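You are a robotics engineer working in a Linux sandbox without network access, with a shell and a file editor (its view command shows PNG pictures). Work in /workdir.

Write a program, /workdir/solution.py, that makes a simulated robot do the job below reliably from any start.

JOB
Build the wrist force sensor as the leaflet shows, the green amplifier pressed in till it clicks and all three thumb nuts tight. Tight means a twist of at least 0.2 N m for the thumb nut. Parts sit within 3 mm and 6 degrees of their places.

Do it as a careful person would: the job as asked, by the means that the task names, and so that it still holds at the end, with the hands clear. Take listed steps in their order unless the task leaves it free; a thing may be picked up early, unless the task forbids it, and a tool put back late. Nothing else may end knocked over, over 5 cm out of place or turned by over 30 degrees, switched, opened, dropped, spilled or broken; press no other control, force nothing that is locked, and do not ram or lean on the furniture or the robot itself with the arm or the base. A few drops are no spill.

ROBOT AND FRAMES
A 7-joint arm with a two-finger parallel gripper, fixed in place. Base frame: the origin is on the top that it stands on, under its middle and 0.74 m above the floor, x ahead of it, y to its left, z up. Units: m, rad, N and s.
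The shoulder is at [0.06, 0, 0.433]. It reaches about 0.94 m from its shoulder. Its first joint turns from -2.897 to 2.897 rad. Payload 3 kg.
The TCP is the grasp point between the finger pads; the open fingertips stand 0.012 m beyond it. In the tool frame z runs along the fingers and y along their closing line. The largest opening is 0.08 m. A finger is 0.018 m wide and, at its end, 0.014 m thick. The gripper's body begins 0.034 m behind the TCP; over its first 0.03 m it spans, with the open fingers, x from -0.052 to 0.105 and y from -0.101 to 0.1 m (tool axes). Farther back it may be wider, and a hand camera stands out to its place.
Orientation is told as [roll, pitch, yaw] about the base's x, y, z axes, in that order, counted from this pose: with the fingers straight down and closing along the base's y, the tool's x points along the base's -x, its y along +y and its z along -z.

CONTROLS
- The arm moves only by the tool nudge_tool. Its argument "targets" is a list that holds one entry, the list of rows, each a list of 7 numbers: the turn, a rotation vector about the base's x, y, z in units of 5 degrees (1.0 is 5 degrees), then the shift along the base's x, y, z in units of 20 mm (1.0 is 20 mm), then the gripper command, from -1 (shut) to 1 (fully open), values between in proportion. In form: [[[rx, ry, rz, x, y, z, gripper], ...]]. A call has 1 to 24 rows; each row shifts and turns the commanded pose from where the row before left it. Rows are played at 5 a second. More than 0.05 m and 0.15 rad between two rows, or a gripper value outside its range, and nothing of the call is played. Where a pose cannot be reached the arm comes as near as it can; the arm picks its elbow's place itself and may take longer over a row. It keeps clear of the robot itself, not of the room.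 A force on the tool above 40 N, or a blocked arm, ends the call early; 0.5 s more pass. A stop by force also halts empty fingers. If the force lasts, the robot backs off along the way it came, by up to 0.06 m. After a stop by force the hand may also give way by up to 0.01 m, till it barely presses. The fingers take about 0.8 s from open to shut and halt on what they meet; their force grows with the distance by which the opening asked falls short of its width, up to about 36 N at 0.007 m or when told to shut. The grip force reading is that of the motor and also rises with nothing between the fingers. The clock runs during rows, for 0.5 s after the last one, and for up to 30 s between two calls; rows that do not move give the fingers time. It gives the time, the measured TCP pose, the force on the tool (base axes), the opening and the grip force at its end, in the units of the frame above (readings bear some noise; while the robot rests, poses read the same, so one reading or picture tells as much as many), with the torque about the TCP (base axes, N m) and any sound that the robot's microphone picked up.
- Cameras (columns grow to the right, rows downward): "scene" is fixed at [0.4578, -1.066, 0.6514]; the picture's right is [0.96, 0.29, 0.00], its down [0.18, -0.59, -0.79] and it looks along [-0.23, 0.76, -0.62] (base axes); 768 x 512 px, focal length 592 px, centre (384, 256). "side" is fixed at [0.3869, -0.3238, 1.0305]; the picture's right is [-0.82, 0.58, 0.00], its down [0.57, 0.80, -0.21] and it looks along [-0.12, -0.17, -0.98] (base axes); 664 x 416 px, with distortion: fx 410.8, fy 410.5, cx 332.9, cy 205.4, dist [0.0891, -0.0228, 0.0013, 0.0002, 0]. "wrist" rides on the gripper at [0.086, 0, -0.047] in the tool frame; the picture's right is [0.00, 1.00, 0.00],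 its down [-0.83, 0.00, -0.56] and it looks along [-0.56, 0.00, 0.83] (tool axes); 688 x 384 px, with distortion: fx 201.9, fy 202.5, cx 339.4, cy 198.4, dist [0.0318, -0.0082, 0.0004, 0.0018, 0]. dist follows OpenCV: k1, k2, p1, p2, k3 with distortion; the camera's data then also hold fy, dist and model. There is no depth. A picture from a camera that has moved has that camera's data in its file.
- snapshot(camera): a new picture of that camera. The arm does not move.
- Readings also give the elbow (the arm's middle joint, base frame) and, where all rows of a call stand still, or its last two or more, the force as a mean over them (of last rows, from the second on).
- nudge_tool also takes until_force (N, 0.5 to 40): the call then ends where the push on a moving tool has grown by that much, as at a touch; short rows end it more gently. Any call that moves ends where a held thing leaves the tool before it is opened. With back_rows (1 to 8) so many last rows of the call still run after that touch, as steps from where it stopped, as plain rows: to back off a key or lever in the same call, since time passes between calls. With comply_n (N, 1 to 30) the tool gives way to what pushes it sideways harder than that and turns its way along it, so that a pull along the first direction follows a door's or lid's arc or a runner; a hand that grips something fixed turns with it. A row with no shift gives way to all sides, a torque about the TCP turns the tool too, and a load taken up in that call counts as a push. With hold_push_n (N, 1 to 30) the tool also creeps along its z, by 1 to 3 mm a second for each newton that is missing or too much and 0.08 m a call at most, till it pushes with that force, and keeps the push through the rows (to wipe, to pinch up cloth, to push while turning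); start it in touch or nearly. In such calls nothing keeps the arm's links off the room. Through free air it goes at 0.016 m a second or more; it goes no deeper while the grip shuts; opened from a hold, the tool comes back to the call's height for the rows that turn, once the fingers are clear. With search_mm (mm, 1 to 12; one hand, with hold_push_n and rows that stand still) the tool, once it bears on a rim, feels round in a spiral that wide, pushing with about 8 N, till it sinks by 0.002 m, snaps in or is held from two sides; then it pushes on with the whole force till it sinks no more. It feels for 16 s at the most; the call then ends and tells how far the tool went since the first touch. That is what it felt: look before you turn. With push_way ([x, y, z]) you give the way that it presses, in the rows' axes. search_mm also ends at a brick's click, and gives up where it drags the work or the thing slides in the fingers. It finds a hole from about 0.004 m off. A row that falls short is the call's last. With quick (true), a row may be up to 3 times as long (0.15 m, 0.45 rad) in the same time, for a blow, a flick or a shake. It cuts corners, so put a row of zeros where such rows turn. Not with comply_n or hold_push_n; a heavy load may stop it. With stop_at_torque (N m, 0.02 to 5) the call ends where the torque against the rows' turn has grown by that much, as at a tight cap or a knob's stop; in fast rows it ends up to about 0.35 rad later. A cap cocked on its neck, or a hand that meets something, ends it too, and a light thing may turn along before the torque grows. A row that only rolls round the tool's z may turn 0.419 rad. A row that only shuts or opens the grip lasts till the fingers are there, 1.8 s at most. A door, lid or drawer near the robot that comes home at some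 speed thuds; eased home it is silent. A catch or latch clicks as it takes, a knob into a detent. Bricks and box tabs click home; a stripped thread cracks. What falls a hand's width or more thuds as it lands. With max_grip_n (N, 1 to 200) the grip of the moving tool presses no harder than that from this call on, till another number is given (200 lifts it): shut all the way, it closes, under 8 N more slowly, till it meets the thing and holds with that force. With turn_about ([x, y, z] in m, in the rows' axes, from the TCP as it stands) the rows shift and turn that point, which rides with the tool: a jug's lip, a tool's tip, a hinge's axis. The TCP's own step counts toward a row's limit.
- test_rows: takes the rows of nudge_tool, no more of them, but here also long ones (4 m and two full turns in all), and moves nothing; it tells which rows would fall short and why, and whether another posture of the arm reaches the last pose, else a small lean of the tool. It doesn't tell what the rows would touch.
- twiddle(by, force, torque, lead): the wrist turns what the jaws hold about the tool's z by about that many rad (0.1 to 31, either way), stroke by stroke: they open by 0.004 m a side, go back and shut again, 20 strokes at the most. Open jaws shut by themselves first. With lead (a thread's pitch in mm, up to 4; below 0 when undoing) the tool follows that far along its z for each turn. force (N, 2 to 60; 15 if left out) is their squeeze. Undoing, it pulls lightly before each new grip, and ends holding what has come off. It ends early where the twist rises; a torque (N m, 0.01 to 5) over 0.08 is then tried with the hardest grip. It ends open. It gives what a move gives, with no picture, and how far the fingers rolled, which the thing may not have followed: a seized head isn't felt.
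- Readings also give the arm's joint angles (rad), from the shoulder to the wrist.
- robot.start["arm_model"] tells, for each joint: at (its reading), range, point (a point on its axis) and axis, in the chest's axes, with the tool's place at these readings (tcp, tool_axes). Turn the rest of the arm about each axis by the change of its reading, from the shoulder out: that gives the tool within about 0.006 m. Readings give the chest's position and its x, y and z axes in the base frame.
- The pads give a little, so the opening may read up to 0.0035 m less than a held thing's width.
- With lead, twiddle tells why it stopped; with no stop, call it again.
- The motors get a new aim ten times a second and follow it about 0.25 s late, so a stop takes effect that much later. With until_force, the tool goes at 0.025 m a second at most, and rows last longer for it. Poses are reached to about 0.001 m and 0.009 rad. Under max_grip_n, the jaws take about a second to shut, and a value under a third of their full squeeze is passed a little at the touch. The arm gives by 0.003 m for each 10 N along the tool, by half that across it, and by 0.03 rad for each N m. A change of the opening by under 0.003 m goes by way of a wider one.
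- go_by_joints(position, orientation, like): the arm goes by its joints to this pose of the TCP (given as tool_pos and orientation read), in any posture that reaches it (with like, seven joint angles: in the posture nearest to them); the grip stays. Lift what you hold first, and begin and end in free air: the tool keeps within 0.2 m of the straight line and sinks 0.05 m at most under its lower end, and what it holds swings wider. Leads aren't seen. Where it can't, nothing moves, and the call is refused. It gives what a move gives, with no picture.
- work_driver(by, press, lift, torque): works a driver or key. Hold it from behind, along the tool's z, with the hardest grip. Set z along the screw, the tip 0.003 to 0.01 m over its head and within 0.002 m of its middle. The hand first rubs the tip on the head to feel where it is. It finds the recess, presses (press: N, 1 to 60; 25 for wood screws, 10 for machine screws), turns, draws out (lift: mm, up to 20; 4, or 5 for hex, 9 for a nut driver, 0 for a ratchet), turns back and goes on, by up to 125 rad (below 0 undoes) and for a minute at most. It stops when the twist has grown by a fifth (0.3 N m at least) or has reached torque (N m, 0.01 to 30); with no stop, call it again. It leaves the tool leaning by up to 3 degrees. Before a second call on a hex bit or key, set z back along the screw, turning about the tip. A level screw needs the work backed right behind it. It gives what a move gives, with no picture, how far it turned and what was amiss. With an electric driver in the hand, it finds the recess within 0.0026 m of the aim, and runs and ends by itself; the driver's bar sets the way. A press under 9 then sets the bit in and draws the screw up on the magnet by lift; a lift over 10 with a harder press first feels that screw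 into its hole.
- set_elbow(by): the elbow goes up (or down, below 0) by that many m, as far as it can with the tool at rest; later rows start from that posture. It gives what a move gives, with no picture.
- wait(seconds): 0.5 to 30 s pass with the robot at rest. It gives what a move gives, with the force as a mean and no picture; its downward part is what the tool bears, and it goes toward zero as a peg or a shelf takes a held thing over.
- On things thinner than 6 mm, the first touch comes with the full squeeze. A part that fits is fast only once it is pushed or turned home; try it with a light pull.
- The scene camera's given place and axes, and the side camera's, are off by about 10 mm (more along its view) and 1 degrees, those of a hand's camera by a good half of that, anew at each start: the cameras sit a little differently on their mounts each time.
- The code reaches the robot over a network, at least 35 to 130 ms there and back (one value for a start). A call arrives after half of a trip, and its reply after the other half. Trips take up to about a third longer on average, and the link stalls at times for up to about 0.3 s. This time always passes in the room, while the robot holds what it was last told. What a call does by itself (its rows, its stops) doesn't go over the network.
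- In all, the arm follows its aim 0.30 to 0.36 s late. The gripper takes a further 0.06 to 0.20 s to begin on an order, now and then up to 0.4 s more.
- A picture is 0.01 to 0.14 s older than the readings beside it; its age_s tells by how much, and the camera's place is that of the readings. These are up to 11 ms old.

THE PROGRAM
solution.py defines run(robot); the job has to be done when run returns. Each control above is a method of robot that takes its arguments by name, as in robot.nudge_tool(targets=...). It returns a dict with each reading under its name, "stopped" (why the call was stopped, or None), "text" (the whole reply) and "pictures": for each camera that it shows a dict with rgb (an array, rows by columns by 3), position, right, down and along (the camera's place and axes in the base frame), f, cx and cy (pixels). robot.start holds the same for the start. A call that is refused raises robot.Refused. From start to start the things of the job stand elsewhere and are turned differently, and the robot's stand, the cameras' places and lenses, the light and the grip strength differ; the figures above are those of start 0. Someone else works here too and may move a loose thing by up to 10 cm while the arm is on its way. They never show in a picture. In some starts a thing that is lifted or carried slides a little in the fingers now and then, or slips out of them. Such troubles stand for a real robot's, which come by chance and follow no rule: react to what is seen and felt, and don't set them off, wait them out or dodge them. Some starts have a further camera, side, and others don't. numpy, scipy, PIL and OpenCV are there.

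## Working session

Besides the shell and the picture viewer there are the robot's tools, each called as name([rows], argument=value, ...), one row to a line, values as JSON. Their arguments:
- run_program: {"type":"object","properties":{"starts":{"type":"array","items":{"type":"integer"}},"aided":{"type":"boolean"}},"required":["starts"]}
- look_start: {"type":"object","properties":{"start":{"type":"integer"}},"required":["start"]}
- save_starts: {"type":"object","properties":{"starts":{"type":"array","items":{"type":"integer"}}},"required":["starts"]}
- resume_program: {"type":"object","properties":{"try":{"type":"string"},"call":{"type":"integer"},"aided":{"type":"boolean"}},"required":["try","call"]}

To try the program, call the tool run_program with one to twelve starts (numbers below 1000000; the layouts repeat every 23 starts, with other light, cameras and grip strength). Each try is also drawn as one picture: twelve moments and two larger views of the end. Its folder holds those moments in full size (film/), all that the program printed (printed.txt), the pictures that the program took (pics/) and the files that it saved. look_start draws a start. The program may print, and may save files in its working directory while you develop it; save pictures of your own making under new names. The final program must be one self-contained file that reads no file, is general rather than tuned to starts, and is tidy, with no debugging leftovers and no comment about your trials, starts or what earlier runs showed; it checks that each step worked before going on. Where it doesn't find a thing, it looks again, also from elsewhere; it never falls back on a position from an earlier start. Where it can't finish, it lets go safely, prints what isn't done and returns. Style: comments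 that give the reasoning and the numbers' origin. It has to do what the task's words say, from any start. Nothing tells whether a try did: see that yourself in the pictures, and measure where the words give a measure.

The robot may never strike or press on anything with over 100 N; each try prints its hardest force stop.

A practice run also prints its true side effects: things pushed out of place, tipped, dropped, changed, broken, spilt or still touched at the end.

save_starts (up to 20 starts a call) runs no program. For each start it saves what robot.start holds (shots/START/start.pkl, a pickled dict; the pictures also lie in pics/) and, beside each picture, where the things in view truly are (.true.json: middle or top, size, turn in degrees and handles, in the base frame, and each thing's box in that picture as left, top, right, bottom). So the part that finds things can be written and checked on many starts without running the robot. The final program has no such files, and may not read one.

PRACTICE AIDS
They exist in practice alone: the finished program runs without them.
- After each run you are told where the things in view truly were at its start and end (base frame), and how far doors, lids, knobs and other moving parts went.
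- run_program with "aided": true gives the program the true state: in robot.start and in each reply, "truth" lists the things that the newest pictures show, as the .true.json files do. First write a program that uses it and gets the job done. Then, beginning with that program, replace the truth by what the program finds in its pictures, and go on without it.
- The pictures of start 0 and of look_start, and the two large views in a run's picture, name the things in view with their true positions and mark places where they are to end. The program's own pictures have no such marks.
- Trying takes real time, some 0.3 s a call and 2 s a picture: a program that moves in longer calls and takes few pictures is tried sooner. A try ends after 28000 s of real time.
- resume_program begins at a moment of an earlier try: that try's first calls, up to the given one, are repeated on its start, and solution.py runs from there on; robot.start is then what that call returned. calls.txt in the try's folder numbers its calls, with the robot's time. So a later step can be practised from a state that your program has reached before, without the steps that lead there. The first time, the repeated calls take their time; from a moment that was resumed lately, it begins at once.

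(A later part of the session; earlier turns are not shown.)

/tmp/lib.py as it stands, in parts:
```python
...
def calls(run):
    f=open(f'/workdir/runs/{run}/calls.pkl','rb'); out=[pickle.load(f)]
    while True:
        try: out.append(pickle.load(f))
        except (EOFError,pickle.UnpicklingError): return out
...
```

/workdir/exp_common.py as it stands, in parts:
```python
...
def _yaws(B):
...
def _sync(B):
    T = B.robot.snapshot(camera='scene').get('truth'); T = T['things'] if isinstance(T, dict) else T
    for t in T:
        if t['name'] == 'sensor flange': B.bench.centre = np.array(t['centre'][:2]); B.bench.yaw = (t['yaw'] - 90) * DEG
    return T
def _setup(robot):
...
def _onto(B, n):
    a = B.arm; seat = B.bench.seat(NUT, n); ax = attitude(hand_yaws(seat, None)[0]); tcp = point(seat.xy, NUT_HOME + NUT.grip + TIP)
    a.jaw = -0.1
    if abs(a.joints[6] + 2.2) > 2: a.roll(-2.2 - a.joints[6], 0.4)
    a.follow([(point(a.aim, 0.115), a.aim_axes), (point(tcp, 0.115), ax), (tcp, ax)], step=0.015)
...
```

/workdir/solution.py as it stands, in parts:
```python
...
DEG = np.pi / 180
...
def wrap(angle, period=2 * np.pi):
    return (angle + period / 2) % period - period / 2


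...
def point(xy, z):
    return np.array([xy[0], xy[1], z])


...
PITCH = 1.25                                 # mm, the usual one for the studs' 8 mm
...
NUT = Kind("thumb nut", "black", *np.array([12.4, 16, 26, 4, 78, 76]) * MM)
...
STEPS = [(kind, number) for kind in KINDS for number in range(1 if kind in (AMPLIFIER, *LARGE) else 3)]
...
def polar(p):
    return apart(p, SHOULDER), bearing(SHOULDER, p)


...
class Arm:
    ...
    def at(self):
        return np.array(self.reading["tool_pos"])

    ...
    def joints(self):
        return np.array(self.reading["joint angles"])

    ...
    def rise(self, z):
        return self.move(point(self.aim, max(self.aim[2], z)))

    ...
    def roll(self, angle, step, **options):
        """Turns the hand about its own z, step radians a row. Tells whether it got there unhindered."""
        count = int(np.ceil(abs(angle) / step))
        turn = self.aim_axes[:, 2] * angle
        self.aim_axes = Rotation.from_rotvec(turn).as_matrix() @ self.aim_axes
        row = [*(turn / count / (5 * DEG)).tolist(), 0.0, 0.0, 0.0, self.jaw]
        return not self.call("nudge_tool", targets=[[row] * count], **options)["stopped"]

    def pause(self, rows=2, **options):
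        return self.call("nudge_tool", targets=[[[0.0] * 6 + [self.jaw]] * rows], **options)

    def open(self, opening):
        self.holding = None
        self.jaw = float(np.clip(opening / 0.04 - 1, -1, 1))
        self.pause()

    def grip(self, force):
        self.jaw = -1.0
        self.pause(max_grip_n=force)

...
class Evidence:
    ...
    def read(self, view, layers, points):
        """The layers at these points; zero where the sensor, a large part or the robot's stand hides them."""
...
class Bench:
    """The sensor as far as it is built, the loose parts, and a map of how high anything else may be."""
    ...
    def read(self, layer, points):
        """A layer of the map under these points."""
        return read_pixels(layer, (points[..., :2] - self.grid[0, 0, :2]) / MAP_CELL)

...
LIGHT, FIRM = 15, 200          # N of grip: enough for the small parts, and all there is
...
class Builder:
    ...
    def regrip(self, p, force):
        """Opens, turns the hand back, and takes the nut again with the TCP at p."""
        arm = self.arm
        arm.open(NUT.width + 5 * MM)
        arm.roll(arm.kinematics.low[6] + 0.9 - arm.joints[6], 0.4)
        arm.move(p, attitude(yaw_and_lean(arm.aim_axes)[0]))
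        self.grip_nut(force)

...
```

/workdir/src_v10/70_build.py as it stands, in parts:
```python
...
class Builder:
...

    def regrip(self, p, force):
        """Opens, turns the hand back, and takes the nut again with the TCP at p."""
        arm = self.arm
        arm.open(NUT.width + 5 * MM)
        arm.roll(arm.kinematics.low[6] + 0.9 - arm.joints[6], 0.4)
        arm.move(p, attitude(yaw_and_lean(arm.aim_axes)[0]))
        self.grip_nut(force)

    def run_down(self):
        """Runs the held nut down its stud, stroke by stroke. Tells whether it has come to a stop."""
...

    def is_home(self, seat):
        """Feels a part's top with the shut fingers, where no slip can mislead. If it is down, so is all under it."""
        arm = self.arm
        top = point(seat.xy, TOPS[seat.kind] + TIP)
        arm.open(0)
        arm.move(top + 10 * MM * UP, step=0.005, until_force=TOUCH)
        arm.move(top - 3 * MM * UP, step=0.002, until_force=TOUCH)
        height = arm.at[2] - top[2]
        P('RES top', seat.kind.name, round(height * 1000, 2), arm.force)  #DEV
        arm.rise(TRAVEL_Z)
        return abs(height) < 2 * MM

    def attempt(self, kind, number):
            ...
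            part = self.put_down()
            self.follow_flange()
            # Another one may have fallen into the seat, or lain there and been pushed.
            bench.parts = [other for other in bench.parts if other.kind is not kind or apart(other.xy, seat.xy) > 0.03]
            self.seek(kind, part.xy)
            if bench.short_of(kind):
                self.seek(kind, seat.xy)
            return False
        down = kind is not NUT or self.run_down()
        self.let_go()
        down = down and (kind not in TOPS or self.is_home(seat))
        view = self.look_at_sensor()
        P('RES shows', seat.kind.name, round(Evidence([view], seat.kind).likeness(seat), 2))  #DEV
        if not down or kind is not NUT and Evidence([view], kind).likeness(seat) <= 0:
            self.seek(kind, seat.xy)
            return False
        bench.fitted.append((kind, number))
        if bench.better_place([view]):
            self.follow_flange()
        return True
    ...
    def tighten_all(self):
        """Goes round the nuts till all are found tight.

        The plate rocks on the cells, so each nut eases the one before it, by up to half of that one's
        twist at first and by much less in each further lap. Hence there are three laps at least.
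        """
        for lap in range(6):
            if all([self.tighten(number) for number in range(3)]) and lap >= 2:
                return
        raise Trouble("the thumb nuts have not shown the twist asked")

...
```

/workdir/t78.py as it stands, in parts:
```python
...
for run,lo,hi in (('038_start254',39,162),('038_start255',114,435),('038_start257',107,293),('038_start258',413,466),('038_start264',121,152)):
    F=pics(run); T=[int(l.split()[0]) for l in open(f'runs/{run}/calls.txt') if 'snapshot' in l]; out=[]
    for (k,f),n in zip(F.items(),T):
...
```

resume_program(try="038_start254", call=892, aided=true)

```text
start 254: the program ran to its end; ended at 2020 s after 207 calls; force stops 0; side effects: none; picture: runs/041_start254/film.png
truly, at the start (base frame, m): load cell middle [0.069, -0.466, 0.013], turned 131.0 degrees; load cap middle [0.374, -0.488, 0.006], turned 167.0 degrees; preload bush middle [0.091, -0.239, 0.008], turned 160.0 degrees; load cell middle [0.168, -0.288, 0.013], turned -89.0 degrees; load cap middle [0.368, -0.353, 0.006], turned -90.0 degrees; preload bush middle [0.395, -0.305, 0.008], turned 157.0 degrees; load cell middle [0.336, -0.252, 0.013], turned 56.0 degrees; load cap middle [0.323, -0.099, 0.006], turned 138.0 degrees; preload bush middle [0.261, -0.09, 0.008], turned 166.0 degrees; housing ring middle [0.313, -0.593, 0.015], turned 76.0 degrees; tool plate middle [0.143, -0.569, 0.011], turned 175.0 degrees; amplifier module middle [0.267, -0.23, 0.008], turned 17.0 degrees; thumb nut middle [0.151, -0.208, 0.008], turned -142.0 degrees; thumb nut middle [0.355, -0.419, 0.008], turned -135.0 degrees; thumb nut middle [0.209, -0.174, 0.008], turned 60.0 degrees; sensor flange middle [0.235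, -0.395, 0.039], turned 90.0 degrees
truly, at the end (base frame, m): preload bush middle [0.217, -0.355, 0.061], turned 152.0 degrees; preload bush middle [0.277, -0.396, 0.06], turned 153.0 degrees; preload bush middle [0.211, -0.428, 0.061], turned 16.0 degrees; housing ring middle [0.234, -0.395, 0.031], turned 72.0 degrees; tool plate middle [0.234, -0.394, 0.057], turned -154.0 degrees; thumb nut middle [0.216, -0.356, 0.076], turned 129.0 degrees; thumb nut middle [0.277, -0.397, 0.076], turned 28.0 degrees; thumb nut middle [0.211, -0.428, 0.077], turned -42.0 degrees; sensor flange middle [0.235, -0.394, 0.039], turned 86.0 degrees; force sensor leaflet middle [-0.084, -0.418, 0.133], turned 96.0 degrees; tennis ball middle [0.14, -0.728, 0.037], turned 101.0 degrees; odds dish middle [0.14, -0.728, 0.014], turned 101.0 degrees; finger pad carton middle [0.265, -0.817, 0.01], turned 174.0 degrees
hand -1 T [0.02, 0.01, -0.1] F [ 0.4 -1.4 -0.1] [-57, 47, -121] stopped in row 2: the torque grew by the amount asked; the commanded pose is now the measured one
lap 1 nut 2 [-57, 47, -121] [-57, 47, -121] -0.03
   twist 0.23 True hand -17 T [0.03, 0.0, -0.2] F [ 0.8 -0.9  0.3] [-57, 47, -121] stopped in row 8: the torque grew by the amount asked; the commanded pose is now the measured one
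   twist 0.35 False hand -62 T [0.13, -0.06, 0.16] F [1.3 3.1 1.2] [-57, 47, -122] None
   twist 0.35 False hand -63 T [0.02, 0.07, 0.21] F [2.8 0.1 2.1] [-57, 47, -124] None
lap 2 nut 0 [-57, 47, -124] [-57, 47, -124] 0.04
   twist 0.23 True hand -1 T [-0.05, -0.07, -0.08] F [ 0.7 -0.2  0.1] [-57, 47, -124] stopped in row 2: the torque grew by the amount asked; the commanded pose is now the measured one
   twist 0.35 False hand -62 T [0.02, -0.01, 0.17] F [-0.2  1.5 -0.5] [-57, 47, -124] None
   twist 0.35 False hand -63 T [-0.01, -0.02, 0.17] F [0.4 1.5 2.6] [-57, 47, -124] None
lap 2 nut 1 [-57, 47, -124] [-57, 47, -124] -0.05
   twist 0.23 True hand -3 T [-0.04, -0.01, -0.17] F [-0.6  0.5 -0.6] [-57, 47, -124] stopped in row 3: the torque grew by the amount asked; the commanded pose is now the measured one
   twist 0.35 False hand -62 T [-0.02, 0.01, 0.32] F [ 1.2 -2.3  2.5] [-57, 46, -124] None
   twist 0.35 True hand -1 T [-0.04, -0.01, -0.06] F [-1.2 -0.9  0.5] [-57, 46, -124] stopped in row 2: the torque grew by the amount asked; the commanded pose is now the measured one
lap 2 nut 2 [-57, 46, -124] [-57, 45, -124] 0.01
   twist 0.23 True hand -20 T [-0.04, 0.05, -0.09] F [ 0.2 -1.   0.1] [-57, 45, -124] stopped in row 9: the torque grew by the amount asked; the commanded pose is now the measured one
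   twist 0.35 False hand -62 T [0.05, -0.01, 0.23] F [0.1 0.1 1. ] [-57, 45, -125] None
   twist 0.35 False hand -63 T [-0.03, -0.14, 0.21] F [ 0.4  0.  -2.1] [-57, 45, -126] None
scan 2 [-57, 45, -126] 11/0 15/-1 8/-1 7/-1 11/-1 0/-1 6/-1 6/-1 -1/-1 -3/-1 1/-1 5/-1 -3/-1 0/-1 -1/-1 16/-1 11/-1 16/-1 17/-1 21/-2 20/-2 16/-2 13/-2 9/-2 9/-2 9/-2 6/-2 [-58, 45, -128] F [-1.3 -2.5 -0.1]
scan 1 [-58, 45, -128] -3/0 3/0 14/0 17/0 28/0 29/0 32/0 28/-1 26/-1 24/-1 22/-1 26/-1 24/-2 18/-2 13/-2 14/-2 15/-2 10/-2 12/-2 6/-2 2/-2 6/-2 -1/-2 1/-2 8/-2 14/-2 24/-2 [-58, 43, -128] F [ 3.4 -2.8 -0.9]
scan 0 [-58, 43, -128] 6/0 18/0 13/0 18/0 13/0 14/0 11/0 8/0 6/0 4/0 5/0 3/0 1/0 -6/0 4/0 7/0 21/0 23/0 24/0 22/0 20/0 22/0 20/0 17/0 20/0 11/0 9/0 [-58, 43, -128] F [-1.6  3.6  3. ]
```

```bash
cd /workdir && cp final_v3.py solution.py; cat runs/041_*/printed.txt
```

```text
thread True [ 0.2123 -0.4287  0.0927] down True [ 0.2113 -0.4286  0.0873] [-56, 51, -96]
lap 0 nut 0 [-56, 51, -95] [-56, 51, -95] -0.05
   twist 0.23 False hand -63 T [-0.05, 0.02, 0.2] F [ 0.4 -1.2  0.8] [-56, 51, -94] None
   twist 0.23 True hand -19 T [0.0, 0.01, -0.16] F [-0.9 -0.1  0.7] [-56, 51, -94] stopped in row 9: the torque grew by the amount asked; the commanded pose is now the measured one
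   twist 0.35 True hand -62 T [-0.02, 0.07, 0.41] F [ 0.1  0.  -0.1] [-57, 51, -93] None
lap 0 nut 1 [-57, 51, -93] [-57, 51, -93] 0.06
   twist 0.23 True hand 0 T [0.0, -0.08, -0.01] F [ 0.4 -1.3  1. ] [-57, 51, -93] stopped in row 2: the torque grew by the amount asked; the commanded pose is now the measured one
   twist 0.35 False hand -62 T [0.11, -0.04, 0.29] F [-2.2  3.7  3.5] [-57, 49, -93] None
   twist 0.35 True hand -1 T [0.07, -0.02, 0.01] F [ 0.6 -0.3 -0.9] [-57, 48, -93] stopped in row 2: the torque grew by the amount asked; the commanded pose is now the measured one
lap 0 nut 2 [-57, 48, -93] [-57, 48, -93] 0.01
   twist 0.23 True hand -28 T [0.12, 0.05, -0.09] F [ 1.3 -1.3  0. ] [-57, 48, -103] stopped in row 12: the torque grew by the amount asked; the commanded pose is now the measured one
   twist 0.35 False hand -62 T [-0.14, 0.04, 0.01] F [-0.1  0.5 -0.4] [-57, 48, -118] None
   twist 0.35 False hand -63 T [-0.03, -0.06, 0.08] F [-2.   1.   1.5] [-57, 48, -121] None
lap 1 nut 0 [-57, 48, -121] [-57, 48, -121] 0.1
   twist 0.23 True hand -23 T [0.01, -0.01, -0.15] F [-1.   0.4 -0.1] [-57, 48, -121] stopped in row 10: the torque grew by the amount asked; the commanded pose is now the measured one
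   twist 0.35 False hand -62 T [-0.02, 0.05, 0.34] F [-0.4  4.2  0.7] [-57, 48, -121] None
   twist 0.35 True hand 0 T [0.01, -0.07, 0.04] F [ 0.3 -1.2  0. ] [-57, 48, -121] stopped in row 2: the torque grew by the amount asked; the commanded pose is now the measured one
lap 1 nut 1 [-57, 48, -121] [-57, 49, -121] 0.01
   twist 0.23 True hand -1 T [0.0, 0.03, -0.17] F [ 2.3 -1.7  0.1] [-57, 49, -121] stopped in row 3: the torque grew by the amount asked; the commanded pose is now the measured one
   twist 0.35 False hand -62 T [-0.08, -0.02, 0.25] F [ 0.6 -3.3  2.8] [-57, 47, -121] None
   twist 0.35 True hand -1 T [0.02, 0.01, -0.1] F [ 0.4 -1.4 -0.1] [-57, 47, -121] stopped in row 2: the torque grew by the amount asked; the commanded pose is now the measured one
lap 1 nut 2 [-57, 47, -121] [-57, 47, -121] -0.03
   twist 0.23 True hand -17 T [0.03, 0.0, -0.2] F [ 0.8 -0.9  0.3] [-57, 47, -121] stopped in row 8: the torque grew by the amount asked; the commanded pose is now the measured one
   twist 0.35 False hand -62 T [0.13, -0.06, 0.16] F [1.3 3.1 1.2] [-57, 47, -122] None
   twist 0.35 False hand -63 T [0.02, 0.07, 0.21] F [2.8 0.1 2.1] [-57, 47, -124] None
lap 2 nut 0 [-57, 47, -124] [-57, 47, -124] 0.04
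   twist 0.23 True hand -1 T [-0.05, -0.07, -0.08] F [ 0.7 -0.2  0.1] [-57, 47, -124] stopped in row 2: the torque grew by the amount asked; the commanded pose is now the measured one
   twist 0.35 False hand -62 T [0.02, -0.01, 0.17] F [-0.2  1.5 -0.5] [-57, 47, -124] None
   twist 0.35 False hand -63 T [-0.01, -0.02, 0.17] F [0.4 1.5 2.6] [-57, 47, -124] None
lap 2 nut 1 [-57, 47, -124] [-57, 47, -124] -0.05
   twist 0.23 True hand -3 T [-0.04, -0.01, -0.17] F [-0.6  0.5 -0.6] [-57, 47, -124] stopped in row 3: the torque grew by the amount asked; the commanded pose is now the measured one
   twist 0.35 False hand -62 T [-0.02, 0.01, 0.32] F [ 1.2 -2.3  2.5] [-57, 46, -124] None
   twist 0.35 True hand -1 T [-0.04, -0.01, -0.06] F [-1.2 -0.9  0.5] [-57, 46, -124] stopped in row 2: the torque grew by the amount asked; the commanded pose is now the measured one
lap 2 nut 2 [-57, 46, -124] [-57, 45, -124] 0.01
   twist 0.23 True hand -20 T [-0.04, 0.05, -0.09] F [ 0.2 -1.   0.1] [-57, 45, -124] stopped in row 9: the torque grew by the amount asked; the commanded pose is now the measured one
   twist 0.35 False hand -62 T [0.05, -0.01, 0.23] F [0.1 0.1 1. ] [-57, 45, -125] None
   twist 0.35 False hand -63 T [-0.03, -0.14, 0.21] F [ 0.4  0.  -2.1] [-57, 45, -126] None
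scan 2 [-57, 45, -126] 11/0 15/-1 8/-1 7/-1 11/-1 0/-1 6/-1 6/-1 -1/-1 -3/-1 1/-1 5/-1 -3/-1 0/-1 -1/-1 16/-1 11/-1 16/-1 17/-1 21/-2 20/-2 16/-2 13/-2 9/-2 9/-2 9/-2 6/-2 [-58, 45, -128] F [-1.3 -2.5 -0.1]
scan 1 [-58, 45, -128] -3/0 3/0 14/0 17/0 28/0 29/0 32/0 28/-1 26/-1 24/-1 22/-1 26/-1 24/-2 18/-2 13/-2 14/-2 15/-2 10/-2 12/-2 6/-2 2/-2 6/-2 -1/-2 1/-2 8/-2 14/-2 24/-2 [-58, 43, -128] F [ 3.4 -2.8 -0.9]
scan 0 [-58, 43, -128] 6/0 18/0 13/0 18/0 13/0 14/0 11/0 8/0 6/0 4/0 5/0 3/0 1/0 -6/0 4/0 7/0 21/0 23/0 24/0 22/0 20/0 22/0 20/0 17/0 20/0 11/0 9/0 [-58, 43, -128] F [-1.6  3.6  3. ]
```

```bash
cd /workdir && cat > exp_2.py <<'E'
def run(robot):
    import time; t0 = time.time()
    B = Builder(robot); a = B.arm
    B.bench = Bench(np.array([0.235, -0.394]), -3 * DEG); B.bench.fitted = list(STEPS)
    a.kinematics.open_side = polar(B.bench.centre)[1]; _sync(B); a.open(0.036)
    C = np.zeros(2); last = [np.array(_yaws(B)[:2], float)]
    call = a.call
    def tracked(*x, **k):
        r = call(*x, **k); y = np.array(_yaws(B)[:2], float)
        if np.isfinite(y).all(): C[:] -= wrap(y - last[0], 360); last[0] = y
        return r
    a.call = tracked
    T = lambda: a.reading['torque'][2]
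    def say(*x):
        L = a.reading['truth']; L = L['things'] if isinstance(L, dict) else L
        print(round(time.time() - t0), a.reading['time'], *x, 'C', C, 'T', T(), [(t['name'][-4:], t['foot_top_z']) for t in L if t['name'] in ('tool plate', 'thumb nut', 'preload bush') and t['centre'][2] > 0.03], flush=True)
    def to(n, goal):
        for _ in range(14):
            d = (goal - C[n]) * DEG
            if abs(d) < 0.08: break
            d = float(np.clip(d, -1.6, 1.6))
            if not a.kinematics.low[6] + 0.5 < a.joints[6] + d < a.kinematics.high[6] - 0.5:
                a.open(0.032); a.roll(-np.sign(d) * 3.3, 0.4); a.grip(FIRM)
            c = C[n]; a.roll(d, 0.15); print('    roll', round(d / DEG), 'nut', C[n] - c, T())
    def onto(n, j):
        _onto(B, n)
        if abs(j - a.joints[6]) > 0.3: a.roll(j - a.joints[6], 0.4)
    def creep(n, secs=30):
        t1 = a.reading['time']; out = []; c = C[n]
        while a.reading['time'] < t1 + secs:
            t = T()
            if t < 0.24: a.roll(0.1 if t < 0.1 else 0.03 if t < 0.19 else 0.012, 0.05)
            else: a.pause(4)
            out.append(f"{T()*100:.0f}/{C[n]-c:.0f}")
        print('   creep', n, ' '.join(out))
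    def ramp(n, limit=40):
        out = []; high = 0
        for _ in range(limit):
            a.roll(0.1, 0.05); out.append(f"{T()*100:.0f}/{C[n]:.0f}"); high += T() > 0.14
            if high >= 4: break
        print('   ramp', n, ' '.join(out))
    lo, hi = a.kinematics.low[6] + 0.9, a.kinematics.high[6] - 0.7
    say('begin')
    onto(1, hi); a.grip(FIRM); to(1, -120); say('nut 1 off'); a.open(0.036)
    onto(0, hi - 1.5); a.grip(FIRM); creep(0); say('nut 0 alone'); to(0, -270); say('nut 0 off'); a.open(0.036)
    onto(1, lo); a.grip(FIRM); to(1, -30); ramp(1); say('nut 1 down alone')
    if a.joints[6] > hi - 2: B.regrip(a.at, FIRM); ramp(1, 20)
    creep(1); say('nut 1 alone'); total = C[1] + 30
    delta = total / 2.74
    to(1, C[1] - delta); say('nut 1 level', delta); a.open(0.036)
    onto(0, lo); a.grip(FIRM); to(0, -delta - 30); B.regrip(a.at, FIRM); ramp(0, 25); creep(0); say('nut 0 level'); a.open(0.036)
    onto(1, lo); a.grip(FIRM); ramp(1, 12); creep(1); say('nut 1 level'); a.open(0.036)
    a.rise(0.135)
E
cat final_v3.py exp_common.py exp_2.py > solution.py; python -m py_compile solution.py
```

```text
(no output)
```

resume_program(try="038_start254", call=892, aided=true)

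```text
start 254: the program ran to its end; ended at 1906 s after 203 calls; force stops 0; side effects: none; picture: runs/042_start254/film.png
truly, at the start (base frame, m): load cell middle [0.069, -0.466, 0.013], turned 131.0 degrees; load cap middle [0.374, -0.488, 0.006], turned 167.0 degrees; preload bush middle [0.091, -0.239, 0.008], turned 160.0 degrees; load cell middle [0.168, -0.288, 0.013], turned -89.0 degrees; load cap middle [0.368, -0.353, 0.006], turned -90.0 degrees; preload bush middle [0.395, -0.305, 0.008], turned 157.0 degrees; load cell middle [0.336, -0.252, 0.013], turned 56.0 degrees; load cap middle [0.323, -0.099, 0.006], turned 138.0 degrees; preload bush middle [0.261, -0.09, 0.008], turned 166.0 degrees; housing ring middle [0.313, -0.593, 0.015], turned 76.0 degrees; tool plate middle [0.143, -0.569, 0.011], turned 175.0 degrees; amplifier module middle [0.267, -0.23, 0.008], turned 17.0 degrees; thumb nut middle [0.151, -0.208, 0.008], turned -142.0 degrees; thumb nut middle [0.355, -0.419, 0.008], turned -135.0 degrees; thumb nut middle [0.209, -0.174, 0.008], turned 60.0 degrees; sensor flange middle [0.235, -0.395, 0.039], turned 90.0 degrees
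truly, at the end (base frame, m): preload bush middle [0.216, -0.355, 0.061], turned 152.0 degrees; preload bush middle [0.277, -0.395, 0.061], turned 151.0 degrees; preload bush middle [0.213, -0.428, 0.061], turned 19.0 degrees; housing ring middle [0.235, -0.394, 0.031], turned 72.0 degrees; tool plate middle [0.234, -0.393, 0.057], turned -153.0 degrees; thumb nut middle [0.216, -0.356, 0.076], turned 133.0 degrees; thumb nut middle [0.277, -0.396, 0.076], turned 54.0 degrees; thumb nut middle [0.146, -0.475, 0.008], turned -163.0 degrees; sensor flange middle [0.235, -0.393, 0.039], turned 87.0 degrees; force sensor leaflet middle [-0.084, -0.418, 0.133], turned 96.0 degrees; tennis ball middle [0.14, -0.728, 0.037], turned 101.0 degrees; odds dish middle [0.14, -0.728, 0.014], turned 101.0 degrees
9 11/9 24/10 9/10 23/10
151 1676.8 nut 0 alone C [   9. -115.] T 0.23 [('bush', [0.053, 0.068]), ('bush', [0.053, 0.068]), ('bush', [0.054, 0.069]), ('late', [0.046, 0.068]), (' nut', [0.068, 0.084]), (' nut', [0.068, 0.084])]
    roll -92 nut -3.0 -0.09
    roll -92 nut -7.0 -0.1
    roll -92 nut -91.0 -0.07
    roll -92 nut -93.0 0.0
    roll -84 nut -80.0 -0.03
    roll -6 nut -6.0 -0.01
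203 1704.0 nut 0 off C [-270. -118.] T -0.01 [('bush', [0.053, 0.068]), ('bush', [0.053, 0.069]), ('bush', [0.054, 0.069]), ('late', [0.046, 0.068]), (' nut', [0.068, 0.084]), (' nut', [0.069, 0.085])]
    roll 87 nut 87.0 0.04
   ramp 1 -3/-24 -2/-19 5/-13 5/-7 7/-1 3/4 34/8 25/8 10/8 9/8 1/8 28/8 22/8
255 1732.8 nut 1 down alone C [-271.    8.] T 0.22 [('bush', [0.053, 0.068]), ('bush', [0.054, 0.069]), ('bush', [0.054, 0.069]), ('late', [0.046, 0.068]), (' nut', [0.068, 0.084]), (' nut', [0.069, 0.085])]
   ramp 1 7/8 13/8 34/8 23/8 14/8 12/8 4/8 34/8 20/8
   creep 1 23/0 23/0 17/0 23/0 23/0 16/0 15/0 16/0 9/0 -2/0 18/0 31/0 16/0 35/0 22/0 28/0 24/0 17/0 22/0 26/0 20/0 22/0 21/0 24/0 11/0 21/0
367 1780.3 nut 1 alone C [-270.    8.] T 0.21 [('bush', [0.053, 0.068]), ('bush', [0.054, 0.069]), ('bush', [0.054, 0.069]), ('late', [0.046, 0.068]), (' nut', [0.068, 0.084]), (' nut', [0.069, 0.085])]
    roll -14 nut -7.0 0.0
    roll -7 nut -4.0 -0.05
372 1782.4 nut 1 level 13.86861313868613 C [-270.   -3.] T -0.05 [('bush', [0.053, 0.068]), ('bush', [0.054, 0.069]), ('bush', [0.054, 0.069]), ('late', [0.046, 0.068]), (' nut', [0.068, 0.084]), (' nut', [0.069, 0.085])]
    roll 92 nut 83.0 0.02
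    roll 92 nut 91.0 0.08
    roll 52 nut 51.0 0.08
   ramp 0 13/-44 5/-43 -3/-43 22/-42 28/-38 25/-35 11/-34 12/-33 6/-33 0/-33 22/-33
   creep 0 23/1 14/2 21/3 17/3 26/4 8/5 24/6 19/6 16/6 21/6 19/6 15/7 17/7 14/7 15/7 12/7 10/7 6/7 -1/7 27/7 2/7 16/8 18/8 14/9 20/9 11/9 18/9 11/9
535 1851.1 nut 0 level C [-24.  -5.] T 0.11 [('bush', [0.053, 0.068]), ('bush', [0.053, 0.068]), ('bush', [0.053, 0.069]), ('late', [0.045, 0.068]), (' nut', [0.068, 0.084]), (' nut', [0.068, 0.084])]
   ramp 1 17/-5 4/-5 -1/-5 12/-4 40/-2 29/-1 12/-1 13/0 3/0 12/0 30/0
   creep 1 15/1 19/1 22/1 25/1 10/2 21/2 24/2 -4/2 17/2 15/3 10/3 6/3 -8/3 25/3 13/3 32/3 9/3 23/4 19/4 24/4 3/4 9/4 10/4 9/4 4/4 26/5 17/5
689 1903.3 nut 1 level C [-25.   5.] T 0.17 [('bush', [0.053, 0.068]), ('bush', [0.053, 0.068]), ('bush', [0.053, 0.069]), ('late', [0.045, 0.068]), (' nut', [0.068, 0.084]), (' nut', [0.068, 0.084])]
```

```bash
cd /workdir && cp final_v3.py solution.py; cat runs/042_*/printed.txt; grep -n "^STROKE" final_v3.py
```

```text
1 1622.8 begin C [0. 0.] T -0.01 [('bush', [0.053, 0.068]), ('bush', [0.053, 0.068]), ('bush', [0.053, 0.069]), ('late', [0.045, 0.068]), (' nut', [0.068, 0.084]), (' nut', [0.068, 0.084])]
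    roll -92 nut -76.0 0.02
    roll -44 nut -44.0 -0.03
28 1636.3 nut 1 off C [  -1. -120.] T -0.03 [('bush', [0.053, 0.068]), ('bush', [0.053, 0.068]), ('bush', [0.054, 0.069]), ('late', [0.046, 0.068]), (' nut', [0.068, 0.084]), (' nut', [0.068, 0.084])]
   creep 0 -5/0 22/1 13/2 21/2 14/3 23/4 17/5 23/5 25/6 19/6 18/6 20/6 15/7 19/7 17/7 15/7 13/8 20/8 1/8 5/8 -5/8 23/8 10/8 22/9 29/9 11/9 24/10 9/10 23/10
151 1676.8 nut 0 alone C [   9. -115.] T 0.23 [('bush', [0.053, 0.068]), ('bush', [0.053, 0.068]), ('bush', [0.054, 0.069]), ('late', [0.046, 0.068]), (' nut', [0.068, 0.084]), (' nut', [0.068, 0.084])]
    roll -92 nut -3.0 -0.09
    roll -92 nut -7.0 -0.1
    roll -92 nut -91.0 -0.07
    roll -92 nut -93.0 0.0
    roll -84 nut -80.0 -0.03
    roll -6 nut -6.0 -0.01
203 1704.0 nut 0 off C [-270. -118.] T -0.01 [('bush', [0.053, 0.068]), ('bush', [0.053, 0.069]), ('bush', [0.054, 0.069]), ('late', [0.046, 0.068]), (' nut', [0.068, 0.084]), (' nut', [0.069, 0.085])]
    roll 87 nut 87.0 0.04
   ramp 1 -3/-24 -2/-19 5/-13 5/-7 7/-1 3/4 34/8 25/8 10/8 9/8 1/8 28/8 22/8
255 1732.8 nut 1 down alone C [-271.    8.] T 0.22 [('bush', [0.053, 0.068]), ('bush', [0.054, 0.069]), ('bush', [0.054, 0.069]), ('late', [0.046, 0.068]), (' nut', [0.068, 0.084]), (' nut', [0.069, 0.085])]
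   ramp 1 7/8 13/8 34/8 23/8 14/8 12/8 4/8 34/8 20/8
   creep 1 23/0 23/0 17/0 23/0 23/0 16/0 15/0 16/0 9/0 -2/0 18/0 31/0 16/0 35/0 22/0 28/0 24/0 17/0 22/0 26/0 20/0 22/0 21/0 24/0 11/0 21/0
367 1780.3 nut 1 alone C [-270.    8.] T 0.21 [('bush', [0.053, 0.068]), ('bush', [0.054, 0.069]), ('bush', [0.054, 0.069]), ('late', [0.046, 0.068]), (' nut', [0.068, 0.084]), (' nut', [0.069, 0.085])]
    roll -14 nut -7.0 0.0
    roll -7 nut -4.0 -0.05
372 1782.4 nut 1 level 13.86861313868613 C [-270.   -3.] T -0.05 [('bush', [0.053, 0.068]), ('bush', [0.054, 0.069]), ('bush', [0.054, 0.069]), ('late', [0.046, 0.068]), (' nut', [0.068, 0.084]), (' nut', [0.069, 0.085])]
    roll 92 nut 83.0 0.02
    roll 92 nut 91.0 0.08
    roll 52 nut 51.0 0.08
   ramp 0 13/-44 5/-43 -3/-43 22/-42 28/-38 25/-35 11/-34 12/-33 6/-33 0/-33 22/-33
   creep 0 23/1 14/2 21/3 17/3 26/4 8/5 24/6 19/6 16/6 21/6 19/6 15/7 17/7 14/7 15/7 12/7 10/7 6/7 -1/7 27/7 2/7 16/8 18/8 14/9 20/9 11/9 18/9 11/9
535 1851.1 nut 0 level C [-24.  -5.] T 0.11 [('bush', [0.053, 0.068]), ('bush', [0.053, 0.068]), ('bush', [0.053, 0.069]), ('late', [0.045, 0.068]), (' nut', [0.068, 0.084]), (' nut', [0.068, 0.084])]
   ramp 1 17/-5 4/-5 -1/-5 12/-4 40/-2 29/-1 12/-1 13/0 3/0 12/0 30/0
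   creep 1 15/1 19/1 22/1 25/1 10/2 21/2 24/2 -4/2 17/2 15/3 10/3 6/3 -8/3 25/3 13/3 32/3 9/3 23/4 19/4 24/4 3/4 9/4 10/4 9/4 4/4 26/5 17/5
689 1903.3 nut 1 level C [-25.   5.] T 0.17 [('bush', [0.053, 0.068]), ('bush', [0.053, 0.068]), ('bush', [0.053, 0.069]), ('late', [0.045, 0.068]), (' nut', [0.068, 0.084]), (' nut', [0.068, 0.084])]
1452:STROKE = 4.0                   # rad; the last joint has 5.7
```

```bash
cd /workdir && cat > exp_3.py <<'E'
def run(robot):
    import time; t0 = time.time()
    B = _setup(robot); a = B.arm
    def tops():
        L = a.reading['truth']; L = L['things'] if isinstance(L, dict) else L
        return [t['centre'][2] for t in L if t['name'] in ('thumb nut', 'preload bush')], [t['yaw'] for t in L if t['name'] == 'sensor flange']
    for n in (2, 1, 0):
        if time.time() - t0 > CAP_S - 60: break
        _onto(B, n); hist = []; z = a.at[2]
        while time.time() - t0 < CAP_S:
            B.regrip(point(a.at, z), 26); out = []
            step = (0.05, 0.15)[len(hist) in (3, 4, 5)]
            for _ in range(3):
                ok = a.roll(1.19, step, stop_at_torque=0.6); out.append((_yaws(B)[n], a.reading['torque'][2]) + (() if ok else ('stop',)))
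            hist.append(_yaws(B)[n]); print(round(time.time() - t0), a.reading['time'], n, step, out, _yaws(B), *tops(), flush=True)
            if len(hist) > (8 if n == 2 else 2) and abs(hist[-1] - hist[-3]) < 1: break
        a.open(0.036)
    a.rise(0.135)
CAP_S = 1080
E
cat final_v3.py exp_common.py exp_3.py > solution.py; python -m py_compile solution.py
```

```text
(no output)
```

resume_program(try="038_start254", call=892, aided=true)

```text
start 254: the program ran to its end; ended at 2134 s after 181 calls; force stops 0; side effects: none; picture: runs/043_start254/film.png
truly, at the start (base frame, m): load cell middle [0.069, -0.466, 0.013], turned 131.0 degrees; load cap middle [0.374, -0.488, 0.006], turned 167.0 degrees; preload bush middle [0.091, -0.239, 0.008], turned 160.0 degrees; load cell middle [0.168, -0.288, 0.013], turned -89.0 degrees; load cap middle [0.368, -0.353, 0.006], turned -90.0 degrees; preload bush middle [0.395, -0.305, 0.008], turned 157.0 degrees; load cell middle [0.336, -0.252, 0.013], turned 56.0 degrees; load cap middle [0.323, -0.099, 0.006], turned 138.0 degrees; preload bush middle [0.261, -0.09, 0.008], turned 166.0 degrees; housing ring middle [0.313, -0.593, 0.015], turned 76.0 degrees; tool plate middle [0.143, -0.569, 0.011], turned 175.0 degrees; amplifier module middle [0.267, -0.23, 0.008], turned 17.0 degrees; thumb nut middle [0.151, -0.208, 0.008], turned -142.0 degrees; thumb nut middle [0.355, -0.419, 0.008], turned -135.0 degrees; thumb nut middle [0.209, -0.174, 0.008], turned 60.0 degrees; sensor flange middle [0.235, -0.395, 0.039], turned 90.0 degrees
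truly, at the end (base frame, m): preload bush middle [0.217, -0.355, 0.061], turned 152.0 degrees; preload bush middle [0.276, -0.398, 0.061], turned 152.0 degrees; preload bush middle [0.208, -0.427, 0.061], turned 10.0 degrees; housing ring middle [0.233, -0.395, 0.031], turned 70.0 degrees; tool plate middle [0.232, -0.394, 0.057], turned -156.0 degrees; thumb nut middle [0.216, -0.355, 0.076], turned 135.0 degrees; thumb nut middle [0.275, -0.398, 0.076], turned 29.0 degrees; thumb nut middle [0.209, -0.428, 0.076], turned -62.0 degrees; sensor flange middle [0.233, -0.394, 0.039], turned 84.0 degrees; force sensor leaflet middle [-0.084, -0.418, 0.133], turned 96.0 degrees; tennis ball middle [0.14, -0.728, 0.037], turned 101.0 degrees; odds dish middle [0.14, -0.728, 0.014], turned 101.0 degrees; finger pad carton middle [0.265, -0.817, 0.01], turned 174.0 degrees; grease tin middle [0.17, -0.82, 0.01], turned 90.0 degrees; wrist camera middle [0.36, -0.82, 0.01], turned 98.0 degrees
thread True [ 0.2123 -0.4287  0.0927] down True [ 0.2113 -0.4286  0.0873] [-55, 51, -102]
275 1763.9 2 0.05 [(-116, 0.14), (-119, 0.05), (-121, -0.06)] [-55, 51, -121] [0.061, 0.06, 0.061, 0.076, 0.076, 0.077] [86.0]
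324 1786.7 2 0.05 [(-122, 0.19), (-123, 0.1), (-124, 0.08)] [-56, 51, -124] [0.061, 0.06, 0.061, 0.076, 0.076, 0.077] [86.0]
368 1810.3 2 0.05 [(-126, 0.18), (-127, 0.11), (-128, -0.06)] [-56, 51, -128] [0.061, 0.061, 0.061, 0.076, 0.076, 0.077] [86.0]
390 1824.3 2 0.15 [(-129, 0.28), (-129, 0.11), (-130, 0.06)] [-56, 51, -130] [0.061, 0.061, 0.061, 0.076, 0.076, 0.077] [86.0]
415 1838.8 2 0.15 [(-130, 0.18), (-131, 0.17), (-131, 0.06)] [-56, 51, -131] [0.061, 0.061, 0.061, 0.076, 0.076, 0.077] [86.0]
442 1853.6 2 0.15 [(-132, 0.22), (-132, 0.17), (-132, 0.16)] [-55, 52, -132] [0.061, 0.061, 0.061, 0.076, 0.076, 0.077] [85.0]
490 1879.1 2 0.05 [(-132, 0.14), (-133, 0.18), (-134, 0.16)] [-55, 52, -134] [0.061, 0.061, 0.061, 0.076, 0.076, 0.077] [85.0]
532 1902.7 2 0.05 [(-134, -0.05), (-135, 0.34), (-136, 0.2)] [-55, 51, -136] [0.061, 0.061, 0.061, 0.076, 0.076, 0.077] [85.0]
575 1928.2 2 0.05 [(-136, 0.04), (-137, 0.19), (-138, 0.21)] [-55, 51, -138] [0.061, 0.061, 0.061, 0.076, 0.076, 0.077] [85.0]
619 1953.8 2 0.05 [(-138, 0.04), (-139, 0.31), (-139, 0.24)] [-55, 51, -139] [0.061, 0.061, 0.061, 0.076, 0.076, 0.077] [85.0]
673 1978.6 2 0.05 [(-139, 0.02), (-140, 0.16), (-140, 0.24)] [-56, 51, -140] [0.061, 0.061, 0.061, 0.076, 0.076, 0.077] [85.0]
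735 2003.8 2 0.05 [(-141, 0.06), (-141, 0.1), (-142, 0.29)] [-56, 51, -142] [0.061, 0.061, 0.061, 0.076, 0.076, 0.077] [85.0]
794 2029.4 2 0.05 [(-142, 0.11), (-142, 0.04), (-143, 0.34)] [-56, 51, -143] [0.061, 0.061, 0.061, 0.076, 0.076, 0.077] [85.0]
865 2054.9 2 0.05 [(-142, 0.09), (-143, 0.0), (-143, 0.28)] [-55, 52, -143] [0.061, 0.061, 0.061, 0.076, 0.076, 0.077] [84.0]
938 2080.7 2 0.05 [(-143, 0.08), (-143, -0.11), (-144, 0.33)] [-55, 52, -144] [0.061, 0.061, 0.061, 0.076, 0.076, 0.077] [84.0]
1014 2105.7 2 0.05 [(-144, 0.1), (-144, 0.01), (-145, 0.29)] [-55, 52, -145] [0.061, 0.061, 0.061, 0.076, 0.076, 0.077] [84.0]
1096 2130.8 2 0.05 [(-145, 0.14), (-145, 0.0), (-146, 0.33)] [-55, 51, -146] [0.061, 0.061, 0.061, 0.076, 0.076, 0.077] [84.0]
```

```bash
cd /workdir && cp final_v3.py solution.py; cat runs/043_*/printed.txt
```

```text
thread True [ 0.2123 -0.4287  0.0927] down True [ 0.2113 -0.4286  0.0873] [-55, 51, -102]
275 1763.9 2 0.05 [(-116, 0.14), (-119, 0.05), (-121, -0.06)] [-55, 51, -121] [0.061, 0.06, 0.061, 0.076, 0.076, 0.077] [86.0]
324 1786.7 2 0.05 [(-122, 0.19), (-123, 0.1), (-124, 0.08)] [-56, 51, -124] [0.061, 0.06, 0.061, 0.076, 0.076, 0.077] [86.0]
368 1810.3 2 0.05 [(-126, 0.18), (-127, 0.11), (-128, -0.06)] [-56, 51, -128] [0.061, 0.061, 0.061, 0.076, 0.076, 0.077] [86.0]
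390 1824.3 2 0.15 [(-129, 0.28), (-129, 0.11), (-130, 0.06)] [-56, 51, -130] [0.061, 0.061, 0.061, 0.076, 0.076, 0.077] [86.0]
415 1838.8 2 0.15 [(-130, 0.18), (-131, 0.17), (-131, 0.06)] [-56, 51, -131] [0.061, 0.061, 0.061, 0.076, 0.076, 0.077] [86.0]
442 1853.6 2 0.15 [(-132, 0.22), (-132, 0.17), (-132, 0.16)] [-55, 52, -132] [0.061, 0.061, 0.061, 0.076, 0.076, 0.077] [85.0]
490 1879.1 2 0.05 [(-132, 0.14), (-133, 0.18), (-134, 0.16)] [-55, 52, -134] [0.061, 0.061, 0.061, 0.076, 0.076, 0.077] [85.0]
532 1902.7 2 0.05 [(-134, -0.05), (-135, 0.34), (-136, 0.2)] [-55, 51, -136] [0.061, 0.061, 0.061, 0.076, 0.076, 0.077] [85.0]
575 1928.2 2 0.05 [(-136, 0.04), (-137, 0.19), (-138, 0.21)] [-55, 51, -138] [0.061, 0.061, 0.061, 0.076, 0.076, 0.077] [85.0]
619 1953.8 2 0.05 [(-138, 0.04), (-139, 0.31), (-139, 0.24)] [-55, 51, -139] [0.061, 0.061, 0.061, 0.076, 0.076, 0.077] [85.0]
673 1978.6 2 0.05 [(-139, 0.02), (-140, 0.16), (-140, 0.24)] [-56, 51, -140] [0.061, 0.061, 0.061, 0.076, 0.076, 0.077] [85.0]
735 2003.8 2 0.05 [(-141, 0.06), (-141, 0.1), (-142, 0.29)] [-56, 51, -142] [0.061, 0.061, 0.061, 0.076, 0.076, 0.077] [85.0]
794 2029.4 2 0.05 [(-142, 0.11), (-142, 0.04), (-143, 0.34)] [-56, 51, -143] [0.061, 0.061, 0.061, 0.076, 0.076, 0.077] [85.0]
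865 2054.9 2 0.05 [(-142, 0.09), (-143, 0.0), (-143, 0.28)] [-55, 52, -143] [0.061, 0.061, 0.061, 0.076, 0.076, 0.077] [84.0]
938 2080.7 2 0.05 [(-143, 0.08), (-143, -0.11), (-144, 0.33)] [-55, 52, -144] [0.061, 0.061, 0.061, 0.076, 0.076, 0.077] [84.0]
1014 2105.7 2 0.05 [(-144, 0.1), (-144, 0.01), (-145, 0.29)] [-55, 52, -145] [0.061, 0.061, 0.061, 0.076, 0.076, 0.077] [84.0]
1096 2130.8 2 0.05 [(-145, 0.14), (-145, 0.0), (-146, 0.33)] [-55, 51, -146] [0.061, 0.061, 0.061, 0.076, 0.076, 0.077] [84.0]
```

```bash
cd /workdir && python - <<'E'
import glob,os
p='src/70_build.py'; s=open(p).read()
def rep(a,b):
    global s
    assert s.count(a)==1,a
    s=s.replace(a,b)
rep('''    def regrip(self, p, force):
        """Opens, turns the hand back, and takes the nut again with the TCP at p."""''','''    def regrip(self, p, force, spare=0.0):
        """Opens, turns the hand back all but a spare angle, and takes the nut again with the TCP at p."""''')
rep("arm.kinematics.low[6] + 0.9 - arm.joints[6]","arm.kinematics.low[6] + 0.9 + spare - arm.joints[6]")
rep('''    def is_home(self, seat):''','''    def ease(self):
        """Turns the held nut back by 0.27 mm, so that the plate comes level once all three are on.

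        While a stud is still free, a nut that is run down tilts the plate by 0.5 mm on its own side.
        """
        angle = 0.27 / PITCH * 2 * np.pi
        self.regrip(self.arm.at, FIRM, angle)
        self.arm.roll(-angle, 0.15)

    def is_home(self, seat):''')
rep('''        down = kind is not NUT or self.run_down()
''','''        down = kind is not NUT or self.run_down()
        if down and kind is NUT and (kind, number) != STEPS[-1]:
            self.ease()
''')
rep('''        The plate rocks on the cells, so each nut eases the one before it, by up to half of that one's
        twist at first and by much less in each further lap. Hence there are three laps at least.''','''        The plate rocks on the cells, so each nut changes the load on the others, and the stack settles
        by less in each further lap. Hence there are three laps at least.''')
open(p,'w').write(s)
for b in ('028','035','037','038','040'):
    D=sorted(glob.glob(f'runs/{b}_*')); t0=min(os.path.getmtime(f) for d in D for f in glob.glob(d+'/**',recursive=True))
    print(b,[(round(float(open(d+'/calls.txt').read().split('\n')[-2].split()[1])),round((os.path.getmtime(d+'/film.png')-t0)/60)) for d in D])
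E
sh final.sh; cp solution.py final_v4.py; diff final_v3.py final_v4.py; ls -l --time-style=full-iso final_v*.py; ls -ld --time-style=full-iso runs/028_* runs/035_* runs/038_* | awk '{print $7,$9}' | cut -c1-8,19- | sed -n '1p;12p;13p;24p;25p;36p'
```

```text
028 [(1929, 0), (1263, 0), (1197, 0), (1311, 0), (1422, 0), (1160, 0), (1305, 0), (1481, 0), (1275, 0), (1134, 0), (1235, 0), (1515, 0)]
035 [(1262, 0), (1591, 0), (1232, 0), (1317, 0), (1628, 0), (1190, 0), (1392, 0), (1418, 0), (1283, 0), (1288, 0), (1309, 0), (1355, 0)]
037 [(1413, 0), (1465, 0), (384, 0)]
038 [(1630, 0), (1795, 0), (1377, 0), (1464, 0), (1410, 0), (1460, 0), (1322, 0), (1265, 0), (1363, 0), (1299, 0), (1316, 0), (1256, 0)]
040 [(1878, 0), (1848, 0), (1718, 0), (1750, 0), (1754, 0), (1433, 0), (1746, 0), (1861, 0), (1609, 0), (1815, 0)]
1945 lines []
1776,1777c1776,1777
<     def regrip(self, p, force):
<         """Opens, turns the hand back, and takes the nut again with the TCP at p."""
---
>     def regrip(self, p, force, spare=0.0):
>         """Opens, turns the hand back all but a spare angle, and takes the nut again with the TCP at p."""
1780c1780
<         arm.roll(arm.kinematics.low[6] + 0.9 - arm.joints[6], 0.4)
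---
>         arm.roll(arm.kinematics.low[6] + 0.9 + spare - arm.joints[6], 0.4)
1797a1798,1806
>     def ease(self):
>         """Turns the held nut back by 0.27 mm, so that the plate comes level once all three are on.
> 
>         While a stud is still free, a nut that is run down tilts the plate by 0.5 mm on its own side.
>         """
>         angle = 0.27 / PITCH * 2 * np.pi
>         self.regrip(self.arm.at, FIRM, angle)
>         self.arm.roll(-angle, 0.15)
> 
1843a1853,1854
>         if down and kind is NUT and (kind, number) != STEPS[-1]:
>             self.ease()
1901,1902c1912,1913
<         The plate rocks on the cells, so each nut eases the one before it, by up to half of that one's
<         twist at first and by much less in each further lap. Hence there are three laps at least.
---
>         The plate rocks on the cells, so each nut changes the load on the others, and the stack settles
>         by less in each further lap. Hence there are three laps at least.
-rw-r--r-- 1 agent agent 92606 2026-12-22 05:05:02.108239906 +0000 final_v1.py
-rw-r--r-- 1 agent agent 98635 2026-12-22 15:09:53.385367495 +0000 final_v2.py
-rw-r--r-- 1 agent agent 99177 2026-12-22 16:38:24.012166557 +0000 final_v3.py
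-rw-r--r-- 1 agent agent 99643 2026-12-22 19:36:00.979342897 +0000 final_v4.py
12:31:07 runs/028_start230
12:31:07 runs/028_start241
15:31:55 runs/035_start242
15:33:11 runs/035_start253
17:09:28 runs/038_start254
17:01:16 runs/038_start272
```

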